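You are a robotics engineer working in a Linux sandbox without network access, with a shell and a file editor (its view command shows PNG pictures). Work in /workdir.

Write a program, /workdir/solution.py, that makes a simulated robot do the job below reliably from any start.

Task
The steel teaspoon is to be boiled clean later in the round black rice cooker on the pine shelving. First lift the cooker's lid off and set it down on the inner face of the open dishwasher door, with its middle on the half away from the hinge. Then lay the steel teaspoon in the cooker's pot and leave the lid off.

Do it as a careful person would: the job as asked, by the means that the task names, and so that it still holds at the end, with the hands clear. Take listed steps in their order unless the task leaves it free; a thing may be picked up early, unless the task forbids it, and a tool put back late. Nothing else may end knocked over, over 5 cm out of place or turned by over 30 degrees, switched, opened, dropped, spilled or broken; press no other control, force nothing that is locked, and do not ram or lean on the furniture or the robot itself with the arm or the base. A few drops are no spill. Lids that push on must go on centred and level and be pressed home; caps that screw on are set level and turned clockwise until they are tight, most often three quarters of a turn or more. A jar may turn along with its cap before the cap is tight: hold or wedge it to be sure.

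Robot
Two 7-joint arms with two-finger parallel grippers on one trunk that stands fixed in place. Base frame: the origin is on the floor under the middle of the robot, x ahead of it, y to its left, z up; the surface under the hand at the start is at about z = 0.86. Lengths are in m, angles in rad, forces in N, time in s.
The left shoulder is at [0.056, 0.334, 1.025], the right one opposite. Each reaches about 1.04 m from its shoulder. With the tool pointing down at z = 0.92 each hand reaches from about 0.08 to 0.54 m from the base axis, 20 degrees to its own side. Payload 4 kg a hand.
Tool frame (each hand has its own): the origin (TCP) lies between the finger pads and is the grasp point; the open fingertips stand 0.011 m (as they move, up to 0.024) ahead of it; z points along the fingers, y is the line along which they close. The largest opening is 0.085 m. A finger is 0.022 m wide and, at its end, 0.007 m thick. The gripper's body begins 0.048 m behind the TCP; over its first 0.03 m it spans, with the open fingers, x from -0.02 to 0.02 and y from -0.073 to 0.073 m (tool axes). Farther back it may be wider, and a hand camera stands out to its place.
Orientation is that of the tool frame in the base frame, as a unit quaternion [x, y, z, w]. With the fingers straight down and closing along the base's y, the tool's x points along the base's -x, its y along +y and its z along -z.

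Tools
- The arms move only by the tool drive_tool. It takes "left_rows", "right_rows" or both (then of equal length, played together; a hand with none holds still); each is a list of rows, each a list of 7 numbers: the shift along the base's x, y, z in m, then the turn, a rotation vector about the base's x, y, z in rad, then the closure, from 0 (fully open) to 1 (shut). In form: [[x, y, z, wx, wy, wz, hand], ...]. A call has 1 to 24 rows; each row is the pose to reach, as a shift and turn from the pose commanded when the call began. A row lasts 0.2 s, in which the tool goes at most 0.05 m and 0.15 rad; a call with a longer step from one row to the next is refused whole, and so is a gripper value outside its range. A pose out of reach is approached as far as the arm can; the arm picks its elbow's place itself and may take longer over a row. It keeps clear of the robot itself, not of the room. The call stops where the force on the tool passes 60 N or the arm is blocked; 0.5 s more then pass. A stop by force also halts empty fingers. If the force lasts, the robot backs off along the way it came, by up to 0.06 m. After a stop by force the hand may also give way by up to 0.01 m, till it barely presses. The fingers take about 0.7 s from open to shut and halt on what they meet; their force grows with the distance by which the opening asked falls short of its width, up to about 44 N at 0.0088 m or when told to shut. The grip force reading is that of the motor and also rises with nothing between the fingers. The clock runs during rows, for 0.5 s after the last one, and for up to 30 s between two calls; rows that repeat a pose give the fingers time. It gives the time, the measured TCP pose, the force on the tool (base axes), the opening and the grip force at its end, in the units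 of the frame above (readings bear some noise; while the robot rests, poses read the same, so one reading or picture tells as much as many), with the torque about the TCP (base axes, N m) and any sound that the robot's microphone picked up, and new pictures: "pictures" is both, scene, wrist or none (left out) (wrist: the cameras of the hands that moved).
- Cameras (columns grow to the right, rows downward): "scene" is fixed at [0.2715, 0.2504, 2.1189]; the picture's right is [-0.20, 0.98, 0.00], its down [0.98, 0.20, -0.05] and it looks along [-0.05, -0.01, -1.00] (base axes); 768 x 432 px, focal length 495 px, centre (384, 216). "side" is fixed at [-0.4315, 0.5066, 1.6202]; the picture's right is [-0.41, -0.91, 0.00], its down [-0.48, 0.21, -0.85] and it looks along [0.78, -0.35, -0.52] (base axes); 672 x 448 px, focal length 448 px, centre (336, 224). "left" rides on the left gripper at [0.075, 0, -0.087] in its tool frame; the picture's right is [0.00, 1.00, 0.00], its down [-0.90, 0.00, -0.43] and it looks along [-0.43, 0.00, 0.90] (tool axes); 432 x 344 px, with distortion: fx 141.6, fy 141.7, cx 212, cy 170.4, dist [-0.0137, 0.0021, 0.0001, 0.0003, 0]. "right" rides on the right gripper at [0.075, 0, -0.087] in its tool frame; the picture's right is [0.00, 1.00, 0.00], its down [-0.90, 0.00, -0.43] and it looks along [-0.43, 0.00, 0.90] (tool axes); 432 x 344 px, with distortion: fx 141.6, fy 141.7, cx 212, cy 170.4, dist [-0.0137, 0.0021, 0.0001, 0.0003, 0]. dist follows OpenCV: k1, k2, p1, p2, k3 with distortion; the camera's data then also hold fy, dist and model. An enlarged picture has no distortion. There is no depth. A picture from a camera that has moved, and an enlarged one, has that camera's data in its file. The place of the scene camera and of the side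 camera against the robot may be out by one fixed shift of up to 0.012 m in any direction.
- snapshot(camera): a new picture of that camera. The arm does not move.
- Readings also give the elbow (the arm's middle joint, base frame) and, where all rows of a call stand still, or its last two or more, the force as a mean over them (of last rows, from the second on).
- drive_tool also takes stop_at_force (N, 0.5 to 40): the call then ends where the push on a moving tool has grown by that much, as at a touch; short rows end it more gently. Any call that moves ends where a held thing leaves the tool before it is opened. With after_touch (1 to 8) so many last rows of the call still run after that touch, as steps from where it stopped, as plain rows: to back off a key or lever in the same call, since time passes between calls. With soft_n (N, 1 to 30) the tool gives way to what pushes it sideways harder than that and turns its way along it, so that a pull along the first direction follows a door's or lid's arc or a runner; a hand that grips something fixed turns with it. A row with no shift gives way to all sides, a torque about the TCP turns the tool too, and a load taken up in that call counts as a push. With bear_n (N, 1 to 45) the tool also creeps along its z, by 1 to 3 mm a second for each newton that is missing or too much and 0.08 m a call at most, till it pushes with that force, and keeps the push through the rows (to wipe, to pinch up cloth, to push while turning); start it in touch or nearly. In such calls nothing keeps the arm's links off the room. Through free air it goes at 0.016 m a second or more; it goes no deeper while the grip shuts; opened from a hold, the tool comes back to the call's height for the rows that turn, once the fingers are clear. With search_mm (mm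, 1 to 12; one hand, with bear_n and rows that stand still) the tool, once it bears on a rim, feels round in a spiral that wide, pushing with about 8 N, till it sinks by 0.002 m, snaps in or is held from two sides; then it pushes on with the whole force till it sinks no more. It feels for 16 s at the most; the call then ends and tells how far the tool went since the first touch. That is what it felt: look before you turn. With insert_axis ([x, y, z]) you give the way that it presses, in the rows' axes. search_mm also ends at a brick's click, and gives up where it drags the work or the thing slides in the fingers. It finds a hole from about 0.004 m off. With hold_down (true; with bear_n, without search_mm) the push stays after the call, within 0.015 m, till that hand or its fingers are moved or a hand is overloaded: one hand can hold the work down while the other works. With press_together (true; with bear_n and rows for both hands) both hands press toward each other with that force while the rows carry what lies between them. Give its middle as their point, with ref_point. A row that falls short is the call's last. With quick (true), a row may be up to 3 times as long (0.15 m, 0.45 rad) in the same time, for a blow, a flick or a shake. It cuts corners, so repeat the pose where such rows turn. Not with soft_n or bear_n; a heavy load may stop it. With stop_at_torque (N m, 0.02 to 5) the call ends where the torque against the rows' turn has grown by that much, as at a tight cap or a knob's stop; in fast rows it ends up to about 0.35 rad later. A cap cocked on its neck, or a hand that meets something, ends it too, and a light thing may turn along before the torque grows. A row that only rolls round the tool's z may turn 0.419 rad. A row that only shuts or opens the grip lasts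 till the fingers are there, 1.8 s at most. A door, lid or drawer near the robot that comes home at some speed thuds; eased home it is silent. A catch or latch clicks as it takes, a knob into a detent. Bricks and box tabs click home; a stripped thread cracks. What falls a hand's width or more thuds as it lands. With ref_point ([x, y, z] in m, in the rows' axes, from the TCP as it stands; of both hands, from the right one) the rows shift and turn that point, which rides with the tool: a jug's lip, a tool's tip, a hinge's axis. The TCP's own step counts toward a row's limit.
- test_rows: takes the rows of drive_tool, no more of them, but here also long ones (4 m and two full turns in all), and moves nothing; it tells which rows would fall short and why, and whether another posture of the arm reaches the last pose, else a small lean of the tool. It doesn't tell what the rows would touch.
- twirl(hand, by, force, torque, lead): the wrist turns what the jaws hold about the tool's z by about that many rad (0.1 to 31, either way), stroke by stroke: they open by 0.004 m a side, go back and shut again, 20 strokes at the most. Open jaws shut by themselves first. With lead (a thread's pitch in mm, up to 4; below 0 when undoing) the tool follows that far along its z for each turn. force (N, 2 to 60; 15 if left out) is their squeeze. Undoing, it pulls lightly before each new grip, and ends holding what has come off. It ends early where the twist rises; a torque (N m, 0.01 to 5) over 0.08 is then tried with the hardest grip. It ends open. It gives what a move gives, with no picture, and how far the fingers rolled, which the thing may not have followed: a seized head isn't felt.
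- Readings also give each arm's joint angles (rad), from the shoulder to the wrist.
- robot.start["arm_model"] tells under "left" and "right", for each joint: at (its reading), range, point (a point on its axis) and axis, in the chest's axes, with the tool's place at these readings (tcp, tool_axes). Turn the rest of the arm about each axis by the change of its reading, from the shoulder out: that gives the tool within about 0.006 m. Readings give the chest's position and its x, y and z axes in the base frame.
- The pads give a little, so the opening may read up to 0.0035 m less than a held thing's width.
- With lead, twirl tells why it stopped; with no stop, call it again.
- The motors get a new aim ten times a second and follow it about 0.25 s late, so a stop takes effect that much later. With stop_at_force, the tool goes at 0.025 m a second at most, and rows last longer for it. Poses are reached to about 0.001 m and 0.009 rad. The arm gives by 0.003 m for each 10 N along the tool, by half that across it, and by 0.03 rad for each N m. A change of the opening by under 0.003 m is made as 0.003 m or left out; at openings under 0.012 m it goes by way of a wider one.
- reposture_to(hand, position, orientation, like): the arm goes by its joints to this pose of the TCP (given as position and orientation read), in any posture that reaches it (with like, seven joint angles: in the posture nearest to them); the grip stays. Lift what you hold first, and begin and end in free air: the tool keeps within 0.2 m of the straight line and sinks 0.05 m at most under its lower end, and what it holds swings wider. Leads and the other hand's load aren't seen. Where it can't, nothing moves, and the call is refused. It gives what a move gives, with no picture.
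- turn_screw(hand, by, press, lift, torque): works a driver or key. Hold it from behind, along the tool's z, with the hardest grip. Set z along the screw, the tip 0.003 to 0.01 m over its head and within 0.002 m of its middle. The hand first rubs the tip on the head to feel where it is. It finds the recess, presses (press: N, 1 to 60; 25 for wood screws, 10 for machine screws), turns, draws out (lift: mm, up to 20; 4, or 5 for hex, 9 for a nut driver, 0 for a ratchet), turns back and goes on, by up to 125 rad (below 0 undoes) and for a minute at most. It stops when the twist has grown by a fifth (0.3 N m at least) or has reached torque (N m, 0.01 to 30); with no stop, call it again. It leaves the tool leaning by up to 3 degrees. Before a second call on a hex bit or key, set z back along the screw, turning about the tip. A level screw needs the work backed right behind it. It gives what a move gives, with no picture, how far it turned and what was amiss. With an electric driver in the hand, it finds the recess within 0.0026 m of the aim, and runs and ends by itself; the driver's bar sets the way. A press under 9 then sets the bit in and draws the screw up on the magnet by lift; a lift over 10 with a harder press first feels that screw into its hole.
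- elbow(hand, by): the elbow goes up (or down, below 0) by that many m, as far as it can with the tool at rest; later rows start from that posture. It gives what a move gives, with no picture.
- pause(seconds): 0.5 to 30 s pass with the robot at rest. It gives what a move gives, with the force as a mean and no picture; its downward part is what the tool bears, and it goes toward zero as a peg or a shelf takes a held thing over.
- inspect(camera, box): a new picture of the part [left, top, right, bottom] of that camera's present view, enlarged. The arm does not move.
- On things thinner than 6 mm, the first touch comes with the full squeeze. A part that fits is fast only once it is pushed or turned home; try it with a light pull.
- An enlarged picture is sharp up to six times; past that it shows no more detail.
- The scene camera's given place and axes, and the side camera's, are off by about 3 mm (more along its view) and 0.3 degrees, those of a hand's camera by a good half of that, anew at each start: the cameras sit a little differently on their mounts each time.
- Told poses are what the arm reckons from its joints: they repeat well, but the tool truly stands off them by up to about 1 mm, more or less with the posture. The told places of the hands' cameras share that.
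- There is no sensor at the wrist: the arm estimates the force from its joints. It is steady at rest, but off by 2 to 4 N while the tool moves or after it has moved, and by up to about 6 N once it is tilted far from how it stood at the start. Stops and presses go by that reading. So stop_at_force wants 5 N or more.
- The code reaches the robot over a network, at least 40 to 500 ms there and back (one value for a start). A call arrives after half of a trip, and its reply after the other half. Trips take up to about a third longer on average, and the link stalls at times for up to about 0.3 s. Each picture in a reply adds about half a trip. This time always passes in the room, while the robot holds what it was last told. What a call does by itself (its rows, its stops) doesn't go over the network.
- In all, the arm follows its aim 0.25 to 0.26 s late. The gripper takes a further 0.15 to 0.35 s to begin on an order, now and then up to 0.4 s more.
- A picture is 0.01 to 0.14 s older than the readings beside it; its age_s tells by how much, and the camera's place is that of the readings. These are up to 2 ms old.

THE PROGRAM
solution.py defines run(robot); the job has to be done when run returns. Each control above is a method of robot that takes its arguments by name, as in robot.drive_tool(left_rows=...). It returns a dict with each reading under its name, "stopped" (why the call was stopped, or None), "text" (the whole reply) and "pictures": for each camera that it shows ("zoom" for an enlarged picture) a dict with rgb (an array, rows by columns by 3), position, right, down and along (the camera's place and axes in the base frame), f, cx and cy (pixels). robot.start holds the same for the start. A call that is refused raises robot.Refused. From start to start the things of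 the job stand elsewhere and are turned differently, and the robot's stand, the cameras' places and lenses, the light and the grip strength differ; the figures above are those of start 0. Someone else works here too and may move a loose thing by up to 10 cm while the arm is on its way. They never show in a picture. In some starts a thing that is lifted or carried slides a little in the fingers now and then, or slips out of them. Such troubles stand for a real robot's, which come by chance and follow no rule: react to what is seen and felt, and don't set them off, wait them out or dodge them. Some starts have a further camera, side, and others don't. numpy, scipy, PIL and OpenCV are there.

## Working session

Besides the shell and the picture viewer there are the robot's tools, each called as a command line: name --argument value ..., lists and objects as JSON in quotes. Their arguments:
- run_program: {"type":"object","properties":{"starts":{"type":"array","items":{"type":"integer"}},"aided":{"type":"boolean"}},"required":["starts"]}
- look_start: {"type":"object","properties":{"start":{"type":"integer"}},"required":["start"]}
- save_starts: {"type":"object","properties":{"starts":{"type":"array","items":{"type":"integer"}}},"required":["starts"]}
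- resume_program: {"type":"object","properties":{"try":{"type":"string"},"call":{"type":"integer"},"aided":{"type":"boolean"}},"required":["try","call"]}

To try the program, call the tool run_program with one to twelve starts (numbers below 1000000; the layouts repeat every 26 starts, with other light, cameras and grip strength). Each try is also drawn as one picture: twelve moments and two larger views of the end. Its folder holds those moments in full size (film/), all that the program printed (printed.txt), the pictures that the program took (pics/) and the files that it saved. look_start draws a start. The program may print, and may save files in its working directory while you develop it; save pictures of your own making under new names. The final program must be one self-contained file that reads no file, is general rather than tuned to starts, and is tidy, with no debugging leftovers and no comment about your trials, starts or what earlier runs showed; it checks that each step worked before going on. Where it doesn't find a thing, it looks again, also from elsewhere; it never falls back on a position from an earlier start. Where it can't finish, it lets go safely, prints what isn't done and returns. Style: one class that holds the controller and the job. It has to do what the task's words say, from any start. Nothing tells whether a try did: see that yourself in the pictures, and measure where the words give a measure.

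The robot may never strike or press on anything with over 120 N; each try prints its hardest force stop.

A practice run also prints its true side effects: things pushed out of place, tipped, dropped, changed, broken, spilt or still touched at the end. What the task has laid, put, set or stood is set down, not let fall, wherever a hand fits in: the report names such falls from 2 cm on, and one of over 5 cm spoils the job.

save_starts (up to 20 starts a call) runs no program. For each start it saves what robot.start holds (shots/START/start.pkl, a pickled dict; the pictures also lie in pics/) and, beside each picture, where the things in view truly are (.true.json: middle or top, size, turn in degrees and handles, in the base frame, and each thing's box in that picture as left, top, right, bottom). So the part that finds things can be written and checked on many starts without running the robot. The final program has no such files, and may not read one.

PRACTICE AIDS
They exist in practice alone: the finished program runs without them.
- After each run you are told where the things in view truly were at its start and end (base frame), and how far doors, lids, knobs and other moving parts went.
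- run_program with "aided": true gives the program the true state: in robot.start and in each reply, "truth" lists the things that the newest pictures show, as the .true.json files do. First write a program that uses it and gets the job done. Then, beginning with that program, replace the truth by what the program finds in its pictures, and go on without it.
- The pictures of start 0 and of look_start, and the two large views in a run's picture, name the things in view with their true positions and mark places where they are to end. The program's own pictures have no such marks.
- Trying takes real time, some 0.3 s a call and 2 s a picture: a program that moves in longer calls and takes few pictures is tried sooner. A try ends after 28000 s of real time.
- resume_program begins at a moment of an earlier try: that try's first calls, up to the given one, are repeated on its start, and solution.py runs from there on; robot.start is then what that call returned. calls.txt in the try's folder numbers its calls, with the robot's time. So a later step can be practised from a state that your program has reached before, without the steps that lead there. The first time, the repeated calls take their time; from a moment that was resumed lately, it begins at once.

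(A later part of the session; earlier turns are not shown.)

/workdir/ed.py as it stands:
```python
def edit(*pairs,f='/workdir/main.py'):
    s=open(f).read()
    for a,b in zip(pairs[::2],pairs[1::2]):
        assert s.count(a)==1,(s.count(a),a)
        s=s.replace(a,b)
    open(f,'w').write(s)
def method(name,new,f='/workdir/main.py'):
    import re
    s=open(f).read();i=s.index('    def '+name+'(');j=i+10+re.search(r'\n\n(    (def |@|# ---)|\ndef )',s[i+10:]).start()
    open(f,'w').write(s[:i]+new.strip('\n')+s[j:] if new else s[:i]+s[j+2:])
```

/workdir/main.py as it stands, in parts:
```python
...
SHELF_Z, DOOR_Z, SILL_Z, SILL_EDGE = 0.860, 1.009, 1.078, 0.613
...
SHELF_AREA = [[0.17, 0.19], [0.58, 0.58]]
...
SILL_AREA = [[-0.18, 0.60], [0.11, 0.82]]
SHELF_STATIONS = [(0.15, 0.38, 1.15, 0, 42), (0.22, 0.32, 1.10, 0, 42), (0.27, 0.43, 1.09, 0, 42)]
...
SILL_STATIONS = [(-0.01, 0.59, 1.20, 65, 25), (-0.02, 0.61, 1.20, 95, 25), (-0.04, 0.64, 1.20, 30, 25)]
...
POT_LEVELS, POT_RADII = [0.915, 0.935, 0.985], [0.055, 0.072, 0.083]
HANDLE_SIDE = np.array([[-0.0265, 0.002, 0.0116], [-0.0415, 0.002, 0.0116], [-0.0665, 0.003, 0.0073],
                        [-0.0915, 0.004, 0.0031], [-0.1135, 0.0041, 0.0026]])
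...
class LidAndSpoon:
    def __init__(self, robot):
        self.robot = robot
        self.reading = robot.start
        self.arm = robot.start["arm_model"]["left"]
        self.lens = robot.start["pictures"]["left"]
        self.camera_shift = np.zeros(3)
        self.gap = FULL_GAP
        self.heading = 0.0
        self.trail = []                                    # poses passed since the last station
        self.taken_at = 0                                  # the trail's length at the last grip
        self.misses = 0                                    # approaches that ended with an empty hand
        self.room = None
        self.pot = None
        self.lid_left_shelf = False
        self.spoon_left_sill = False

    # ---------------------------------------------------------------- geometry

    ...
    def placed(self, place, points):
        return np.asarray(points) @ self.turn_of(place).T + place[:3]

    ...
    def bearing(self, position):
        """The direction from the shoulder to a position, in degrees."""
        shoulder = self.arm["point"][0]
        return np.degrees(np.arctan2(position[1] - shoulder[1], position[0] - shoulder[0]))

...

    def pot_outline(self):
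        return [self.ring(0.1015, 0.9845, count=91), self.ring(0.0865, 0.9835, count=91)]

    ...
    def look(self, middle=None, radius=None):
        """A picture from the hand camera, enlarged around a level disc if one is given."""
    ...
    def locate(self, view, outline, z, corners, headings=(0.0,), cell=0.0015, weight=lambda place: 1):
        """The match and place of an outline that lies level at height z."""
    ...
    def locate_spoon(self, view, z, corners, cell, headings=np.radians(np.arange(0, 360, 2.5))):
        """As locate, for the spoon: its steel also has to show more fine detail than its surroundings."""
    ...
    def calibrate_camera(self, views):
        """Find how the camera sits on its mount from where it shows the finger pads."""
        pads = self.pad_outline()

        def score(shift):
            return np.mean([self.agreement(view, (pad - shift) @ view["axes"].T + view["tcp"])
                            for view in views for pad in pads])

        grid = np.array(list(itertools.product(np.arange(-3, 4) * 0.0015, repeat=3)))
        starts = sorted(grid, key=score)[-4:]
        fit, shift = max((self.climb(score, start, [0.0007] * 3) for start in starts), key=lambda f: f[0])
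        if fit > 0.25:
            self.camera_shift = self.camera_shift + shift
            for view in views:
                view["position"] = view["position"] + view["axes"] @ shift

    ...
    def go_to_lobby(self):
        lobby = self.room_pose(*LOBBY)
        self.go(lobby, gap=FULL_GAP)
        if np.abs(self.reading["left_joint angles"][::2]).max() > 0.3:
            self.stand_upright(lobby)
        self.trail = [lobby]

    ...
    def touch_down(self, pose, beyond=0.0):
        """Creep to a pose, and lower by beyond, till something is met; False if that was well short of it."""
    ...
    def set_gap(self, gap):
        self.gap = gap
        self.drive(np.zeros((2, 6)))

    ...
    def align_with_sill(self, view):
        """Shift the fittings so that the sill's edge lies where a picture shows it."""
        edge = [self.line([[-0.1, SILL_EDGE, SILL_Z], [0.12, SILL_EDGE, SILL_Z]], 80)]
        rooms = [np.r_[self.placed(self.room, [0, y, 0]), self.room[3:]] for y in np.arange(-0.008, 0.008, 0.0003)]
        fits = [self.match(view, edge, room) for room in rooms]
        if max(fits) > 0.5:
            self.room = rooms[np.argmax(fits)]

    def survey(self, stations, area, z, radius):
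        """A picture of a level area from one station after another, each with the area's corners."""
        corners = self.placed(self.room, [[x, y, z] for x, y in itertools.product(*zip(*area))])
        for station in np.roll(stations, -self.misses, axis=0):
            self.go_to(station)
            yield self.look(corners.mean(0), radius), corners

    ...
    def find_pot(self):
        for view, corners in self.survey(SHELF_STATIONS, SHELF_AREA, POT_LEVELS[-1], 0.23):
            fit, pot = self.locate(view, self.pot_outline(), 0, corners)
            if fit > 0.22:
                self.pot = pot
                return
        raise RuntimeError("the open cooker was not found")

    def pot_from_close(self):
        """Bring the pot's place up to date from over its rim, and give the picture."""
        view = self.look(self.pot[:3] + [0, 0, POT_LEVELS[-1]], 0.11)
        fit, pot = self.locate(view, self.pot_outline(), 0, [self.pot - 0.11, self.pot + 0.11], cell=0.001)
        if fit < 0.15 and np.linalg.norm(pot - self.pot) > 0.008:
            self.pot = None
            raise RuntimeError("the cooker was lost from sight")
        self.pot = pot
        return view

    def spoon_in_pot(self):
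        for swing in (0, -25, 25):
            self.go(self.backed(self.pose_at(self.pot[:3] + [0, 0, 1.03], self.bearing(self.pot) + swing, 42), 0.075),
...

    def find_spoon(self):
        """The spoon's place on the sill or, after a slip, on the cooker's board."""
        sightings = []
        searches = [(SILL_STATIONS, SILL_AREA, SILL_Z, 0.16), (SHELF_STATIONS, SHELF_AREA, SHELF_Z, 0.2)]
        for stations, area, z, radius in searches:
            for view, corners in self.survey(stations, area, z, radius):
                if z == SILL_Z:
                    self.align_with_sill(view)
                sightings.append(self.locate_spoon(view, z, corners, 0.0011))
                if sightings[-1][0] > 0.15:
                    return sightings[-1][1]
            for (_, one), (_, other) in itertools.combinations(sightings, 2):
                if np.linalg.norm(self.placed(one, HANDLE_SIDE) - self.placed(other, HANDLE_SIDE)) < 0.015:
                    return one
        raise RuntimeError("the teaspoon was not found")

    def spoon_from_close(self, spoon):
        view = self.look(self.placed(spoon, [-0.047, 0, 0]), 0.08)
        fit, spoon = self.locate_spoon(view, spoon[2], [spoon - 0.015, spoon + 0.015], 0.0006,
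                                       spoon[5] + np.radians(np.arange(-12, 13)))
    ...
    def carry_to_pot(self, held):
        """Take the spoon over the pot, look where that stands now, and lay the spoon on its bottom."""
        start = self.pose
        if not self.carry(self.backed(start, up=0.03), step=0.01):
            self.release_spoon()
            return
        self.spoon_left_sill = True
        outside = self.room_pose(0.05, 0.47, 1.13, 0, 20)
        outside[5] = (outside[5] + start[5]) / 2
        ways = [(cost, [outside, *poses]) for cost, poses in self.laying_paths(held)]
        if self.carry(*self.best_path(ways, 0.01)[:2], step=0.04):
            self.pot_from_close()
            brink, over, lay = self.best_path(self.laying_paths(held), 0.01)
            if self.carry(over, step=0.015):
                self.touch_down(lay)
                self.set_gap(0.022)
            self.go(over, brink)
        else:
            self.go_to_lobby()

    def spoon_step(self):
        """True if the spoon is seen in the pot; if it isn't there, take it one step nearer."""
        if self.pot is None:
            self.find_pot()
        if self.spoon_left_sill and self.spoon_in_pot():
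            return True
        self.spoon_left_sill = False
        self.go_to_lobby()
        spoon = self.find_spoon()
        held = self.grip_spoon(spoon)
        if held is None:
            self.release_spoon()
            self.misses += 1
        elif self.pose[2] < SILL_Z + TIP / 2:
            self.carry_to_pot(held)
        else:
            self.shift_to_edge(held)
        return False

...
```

```bash
cd /workdir && cat devtail.py; cat ed.py; cat st.py
```

```text
import pickle, sys, time, traceback
np.set_printoptions(precision=3, suppress=True, linewidth=200)
class Dev(LidAndSpoon):
    def __init__(s, robot):
        s.f = open('log.txt', 'w', buffering=1); s.views = []; s.T = {}; s.n = 0
        outer = s
        class Proxy:
            def __getattr__(p, name):
                a = getattr(robot, name)
                if name in ('start', 'Refused'): return a
                def call(**kw):
                    r = a(**kw); outer.n += 1; outer.note(name, r); return r
                return call
        s.note('start', robot.start)
        super().__init__(Proxy())
    def log(s, *a): print(*a, file=s.f)
    def who(s):
        f = sys._getframe(2); out = []
        while f:
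            n = f.f_code.co_name
            if n == 'run': break
            if n not in ('call', 'drive', 'travel', 'note', 'view_from', 'locate_spoon', 'look', 'go', 'go_to') and n not in out: out.append(n)
            f = f.f_back
        return '<'.join(out[:2])
    def note(s, name, r):
        t = r.get('truth') or []
        new = {x['name']: x for x in (t['things'] if isinstance(t, dict) else t)}
        s.T = {**s.T, **new}
        if 'left_position' in r and name not in ('snapshot', 'inspect'):
            s.log(s.n, s.who(), r['t'], np.array(r['left_position']), 'F', r['left_wrist_force'], 'gap', r['left_finger_gap'], 'q', np.round(r['left_joint angles'], 1), (r['stopped'] or '').replace('(left hand): the force on the tool changed by as much as was asked','TOUCH').split('; the commanded')[0], *[l for l in r['text'].split('\n') if not l.startswith(('left', 'right', 'chest', 't:', 'stopped'))])
        for k in ('rice cooker lid', 'teaspoon', 'rice cooker'):
            if k in new:
                v = (new[k]['centre'], new[k]['yaw'], new[k]['tilt'], new[k]['foot_top_z'])
                if getattr(s, k, None) != v: setattr(s, k, v); s.log('      TRUE', k, *v, *s.inhand(r, new[k]))
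    def inhand(s, r, t):
        if 'left_position' not in r or np.linalg.norm(np.subtract(t['centre'], r['left_position'])) > 0.07: return []
        R = Rotation.from_quat(r['left_orientation']).as_matrix()
        return ['HAND'] + [((np.array(p) - r['left_position']) @ R * 1000).round().astype(int) for p in [t['centre']] + t.get('handles', [])[:1]]
    def view_from(s, *a, **k):
        v = super().view_from(*a, **k); v['id'] = len(s.views); v['truth'] = s.T; v['who'] = s.who(); v['gap'] = s.reading['left_finger_gap']; s.views.append(v); return v
    def locate(s, view, *a, **k):
        r = super().locate(view, *a, **k); s.log('    see', view['id'], s.who(), round(r[0], 2), r[1][:3], np.degrees(r[1][3:]).round(1)); return r
    def best_path(s, options, gap):
        t = time.process_time(); r = super().best_path(options, gap); t = time.process_time() - t
        s.log('    plan', None if r is None else (r[-1][:3], np.degrees(r[-1][3:]).round(0), 'clear', round(float(s.path_clearance(r, gap)), 3), len(r), round(t, 1))); return r
    def calibrate_camera(s, v):
        r = super().calibrate_camera(v); s.log('    cal', r, s.camera_shift * 1000); return r
    def withdraw(s):
        s.log('    MISHAP', traceback.format_exc().split('\n')[-2]); super().withdraw()
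def run(robot):
    j = Dev(robot)
    try: j.run()
    finally: pickle.dump(dict(room=j.room, pot=j.pot, views=[{k: x for k, x in v.items() if k != 'edges'} for v in j.views]), open('views.pkl', 'wb'))
def edit(*pairs,f='/workdir/main.py'):
    s=open(f).read()
    for a,b in zip(pairs[::2],pairs[1::2]):
        assert s.count(a)==1,(s.count(a),a)
        s=s.replace(a,b)
    open(f,'w').write(s)
def method(name,new,f='/workdir/main.py'):
    import re
    s=open(f).read();i=s.index('    def '+name+'(');j=i+10+re.search(r'\n\n(    (def |@|# ---)|\ndef )',s[i+10:]).start()
    open(f,'w').write(s[:i]+new.strip('\n')+s[j:] if new else s[:i]+s[j+2:])
# summary of logged runs: python3 st.py 013
import glob,sys,re,collections
F=collections.defaultdict(list)
for f in sorted(glob.glob(f'runs/{sys.argv[1]}*/log.txt')):
    out=[];n=f.split('start')[1].split('/')[0]
    for a in open(f):
        w=a.split()
        if w[0]=='see': F[w[2].split('<')[0]+('*' if 'carry_to' in w[2] else '')].append((float(w[3]),n+':'+w[1]))
        if w[0]=='see' and w[2].startswith(('find_spoon','find_lid','spoon_in')): out.append({'find_s':'S','find_l':'L','spoon_':'P'}[w[2][:6]]+w[3][1:])
        if w[0]=='MISHAP': out.append(a.strip())
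        if w[1]=='set_gap<shut': out.append('g%.1f'%(1000*float(a.split(' gap ')[1].split()[0])))
        if 'left the tool' in a: out.append('LEFT:'+w[1])
        if 'heard' in a: out.append(a[a.index('heard'):].strip())
        if 'stopped' in a and 'TOUCH' not in a and 'left the' not in a: out.append(a[a.index('stopped'):].strip())
    print(n,*out)
for k,v in F.items(): print(k,len(v),'low',*['%.2f@%s'%x for x in sorted(v)[:7]])
```

```bash
cd /workdir && cat > e1.py <<'EOF'
from ed import *
method('pot_outline','''
    def pot_outline(self, bearing=0, span=180):
        """The outer and inner edge of the open cooker's rim, within span degrees of a bearing."""
        angles = np.radians(bearing + np.linspace(-span, span, 91))
        return [np.c_[radius * np.cos(angles), radius * np.sin(angles), np.full(91, z)]
                for radius, z in ((0.1015, 0.9845), (0.0865, 0.9835))]
''')
method('pot_from_close','''
    def pot_from_close(self):
        """Bring the pot's place up to date by the far side of its rim, and give the picture."""
        view = self.look(self.pot[:3] + [0, 0, POT_LEVELS[-1]], 0.11)
        fit, pot = self.locate(view, self.pot_outline(self.bearing(self.pot), 100), 0,
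                               [self.pot - 0.11, self.pot + 0.11], cell=0.001)
        if fit < 0.2 and np.linalg.norm(pot - self.pot) > 0.008:
            self.pot = None
            raise RuntimeError("the cooker was lost from sight")
        self.pot = pot
        return view
''')
method('find_spoon','''
    def find_spoon(self):
        """The spoon's place on the sill or, after a slip on the way, on the cooker's board."""
        faint = []
        for view, corners in self.survey(SILL_STATIONS, SILL_AREA, SILL_Z, 0.16):
            self.align_with_sill(view)
            fit, spoon = self.locate_spoon(view, SILL_Z, corners, 0.0011)
            handle = self.placed(spoon, HANDLE_SIDE)
            seen_before = any(np.linalg.norm(handle - other) < 0.015 for other in faint)
            if fit > (0.08 if seen_before else 0.15):
                return spoon
            faint.append(handle)
        if self.spoon_fell:
            for view, corners in self.survey(SHELF_STATIONS, SHELF_AREA, SHELF_Z, 0.2):
                fit, spoon = self.locate_spoon(view, SHELF_Z, corners, 0.0011)
                if fit > 0.22:
                    return spoon
        raise RuntimeError("the teaspoon was not found")
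''')
edit('''        self.spoon_left_sill = False

    # ---''','''        self.spoon_carried = False                         # taken toward the pot and not seen since
        self.spoon_fell = False

    # ---''',
'''        self.spoon_left_sill = True
''','''        self.spoon_carried = self.spoon_fell = True
''',
'''                self.touch_down(lay)
                self.set_gap(0.022)
''','''                self.touch_down(lay)
                self.set_gap(0.022)
                self.spoon_fell = False
''',
'''        if self.spoon_left_sill and self.spoon_in_pot():
            return True
        self.spoon_left_sill = False
        self.go_to_lobby()
        spoon = self.find_spoon()
''','''        if self.spoon_carried and self.spoon_in_pot():
            return True
        self.go_to_lobby()
        spoon = self.find_spoon()
        self.spoon_carried = False
''',
'''            if fit > 0.22:
                self.pot = pot''','''            if fit > 0.2:
                self.pot = pot''',
'''                if fit > 0.25:
                    return lid''','''                if fit > 0.23:
                    return lid''')
EOF
python3 e1.py && cat main.py devtail.py > solution.py && python3 -m pyflakes main.py; cat t2.py; cat lg.sh; cat hand.py
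```

```text
# offline kinematic run of the spoon stage: python3 t2.py layouts | sweep N
from data import *
from main import *
import sys
from multiprocessing import Pool
class Fake(LidAndSpoon):
    def put(s,p,q):
        s.reading=dict(s.reading,left_position=p[:3],left_orientation=Rotation.from_matrix(s.tool_axes(p)).as_quat(),stopped=None);s.reading['left_joint angles']=q;s.heading=p[5]
    def stand_upright(s,p): s.put(p,s.solve(p,np.array([0.01,-0.555,0.005,1.71,0.007,1.466,0])));s.trail=[s.pose]
    def travel(s,*poses,step=0.035,**o):
        q=s.reading['left_joint angles'];who=sys._getframe(2).f_code.co_name
        for p in s.steps_through(s.pose,poses,0.02):
            q=s.solve(p,q)
            if q is None: raise RuntimeError('short '+who)
            s.put(p,q);s.c=min(s.c,(round(s.hand_clearance(p,s.gap),3),who))
            if s.held is not None:
                s.spoon=s.place_of(s.placed(p,s.held[:3]),s.turn_of(p)@s.turn_of(s.held),0)
                P=s.placed(s.spoon,[[0.02,0,0.009],[0,0.014,0.009],[0,-0.014,0.009],[-0.117,0,0.003]])
                if p[2]>1.0 and not o and np.linalg.norm((p-s.p0)[:3])>0.009: s.cs=min(s.cs,(round(s.clearance(P,0),3),who))
        return True
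    def touch_down(s,p,*a,**k): s.travel(p,stop_at_force=1);return True
    def set_gap(s,g):
        s.gap=g;s.reading['left_finger_gap']=g or 0.006;b=s.turn_of(s.pose).T;s.p0=s.pose
        s.held=None if g else s.place_of(b@(s.spoon-s.pose)[:3],b@s.turn_of(s.spoon),0)
        if not g: s.out.append('grip a=%.0f tilt=%.0f h=%.0f'%(1000*((s.placed(s.pose,[0,0,-TIP])-s.spoon[:3])@s.turn_of(s.spoon))[0],np.degrees(np.linalg.norm(s.pose[3:5])),np.degrees(s.pose[5])))
        elif s.pose[2]<1: s.out.append('lay %s'%np.degrees(s.pose[3:]).round())
    def find_spoon(s): s.go_to(SILL_STATIONS[0]);s.spoon[2:5]=SILL_Z,0,0;return s.spoon.copy()
    def spoon_from_close(s,p): return p
    def pot_from_close(s): pass
    def locate_spoon(s,*a): return [s.spoon[2]<0.95]
def work(a):
    n,sp=a;J=Fake(types.SimpleNamespace(start=load(n)));T=truth(n);J.room=np.r_[offset(n)+[0.281,-0.049,0],0,0,0]
    J.pot=np.r_[T['rice cooker lid']['centre'][:2],0,0,0,0];J.held=None;J.c=J.cs=(1,'');J.out=[];J.stand_upright(J.room_pose(*LOBBY))
    if sp is None: sp=np.r_[J.in_room(np.array(T['teaspoon']['centre']))[:2],T['teaspoon']['yaw']]
    J.spoon=np.r_[J.placed(J.room,[*sp[:2],1.078]),0,0,np.radians(sp[2])];J.spoon[:3]=J.placed(J.spoon,[0.0475,0,0]);t=time.time()
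    try:
        for k in range(6):
            if J.spoon_step(): break
        else: J.out.append('LOOP')
    except RuntimeError as e: J.out.append('FAIL '+str(e))
    return n,np.round(sp,3),*J.out,float(J.c[0]),J.c[1],float(J.cs[0]),J.cs[1],round(time.time()-t,1)
if __name__=='__main__':
    if sys.argv[1]=='layouts': A=[(n,None) for n in range(26)]
    else:
        R=np.random.default_rng(1);A=[]
        while len(A)<int(sys.argv[2]):
            sp=np.array([R.uniform(-0.12,0.11),R.uniform(0.625,0.795),R.uniform(-180,180)]);d=np.exp(1j*np.radians(sp[2]));e=sp[0]+1j*sp[1]+d*np.array([0.07,-0.07,0.047+0.014j,0.047-0.014j])
            if e.real.max()<0.122 and e.real.min()>-0.17 and e.imag.max()<0.82: A.append((int(R.integers(26)),sp))
    with Pool(2) as P:
        for r in P.map(work,A):
            if sys.argv[1]=='layouts' or len(r)!=10 or r[-5]<0.006 or r[-3]<0.004 or 'FAIL' in str(r): print(*r)
#!/bin/bash
# lg.sh from-pattern lines run...
p=$1; n=$2; shift; shift
for r in "$@"; do echo == $r; sed -n "/$p/,\$p" runs/$r/log.txt | sed 's/q \[[^]]*\]//; s/array//g; s/  */ /g; s/\[ /[/g; s/ \]/]/g; s/\b0\.\([0-9]\)/.\1/g; s/, / /g; s/(left hand): //; s/teaspoon/sp/; s/rice cooker/rc/; s/stopped in //' | grep -v '^[0-9]* \(go_to_lobby\|survey\|stand_up\)[a-z_<]* [^a-z]*F[^a-z]*gap[^a-z]*$' | cut -c1-170 | head -$n; done
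import glob,sys,re
for f in sorted(glob.glob(f'runs/{sys.argv[1]}*/log.txt')):
    L=open(f).read().split('\n');out=[];gap=''
    for a in L:
        if ' gap ' in a: gap=a.split(' gap ')[1].split()[0];who=a.split()[1]
        if 'left the tool' in a: out.append('LEFT@'+re.search(r'\[([^]]*)\]',a)[0]+a.split('stopped in ')[1][:6])
        if 'heard' in a: out.append(a[a.index('heard'):])
        if 'TRUE '+sys.argv[2] in a and 'HAND' in a and float(gap)<(0.012 if 'tea' in sys.argv[2] else 0.05):
            o=re.sub(r'\[ ','[',re.sub(' +',' ',a.split('HAND ')[1]))+f'g{float(gap)*1000:.1f}'
            if not out or o!=out[-1]: out.append(o)
    print(f.split('/')[1][4:],*out,sep=' | ')
python3.13: No module named pyflakes
```

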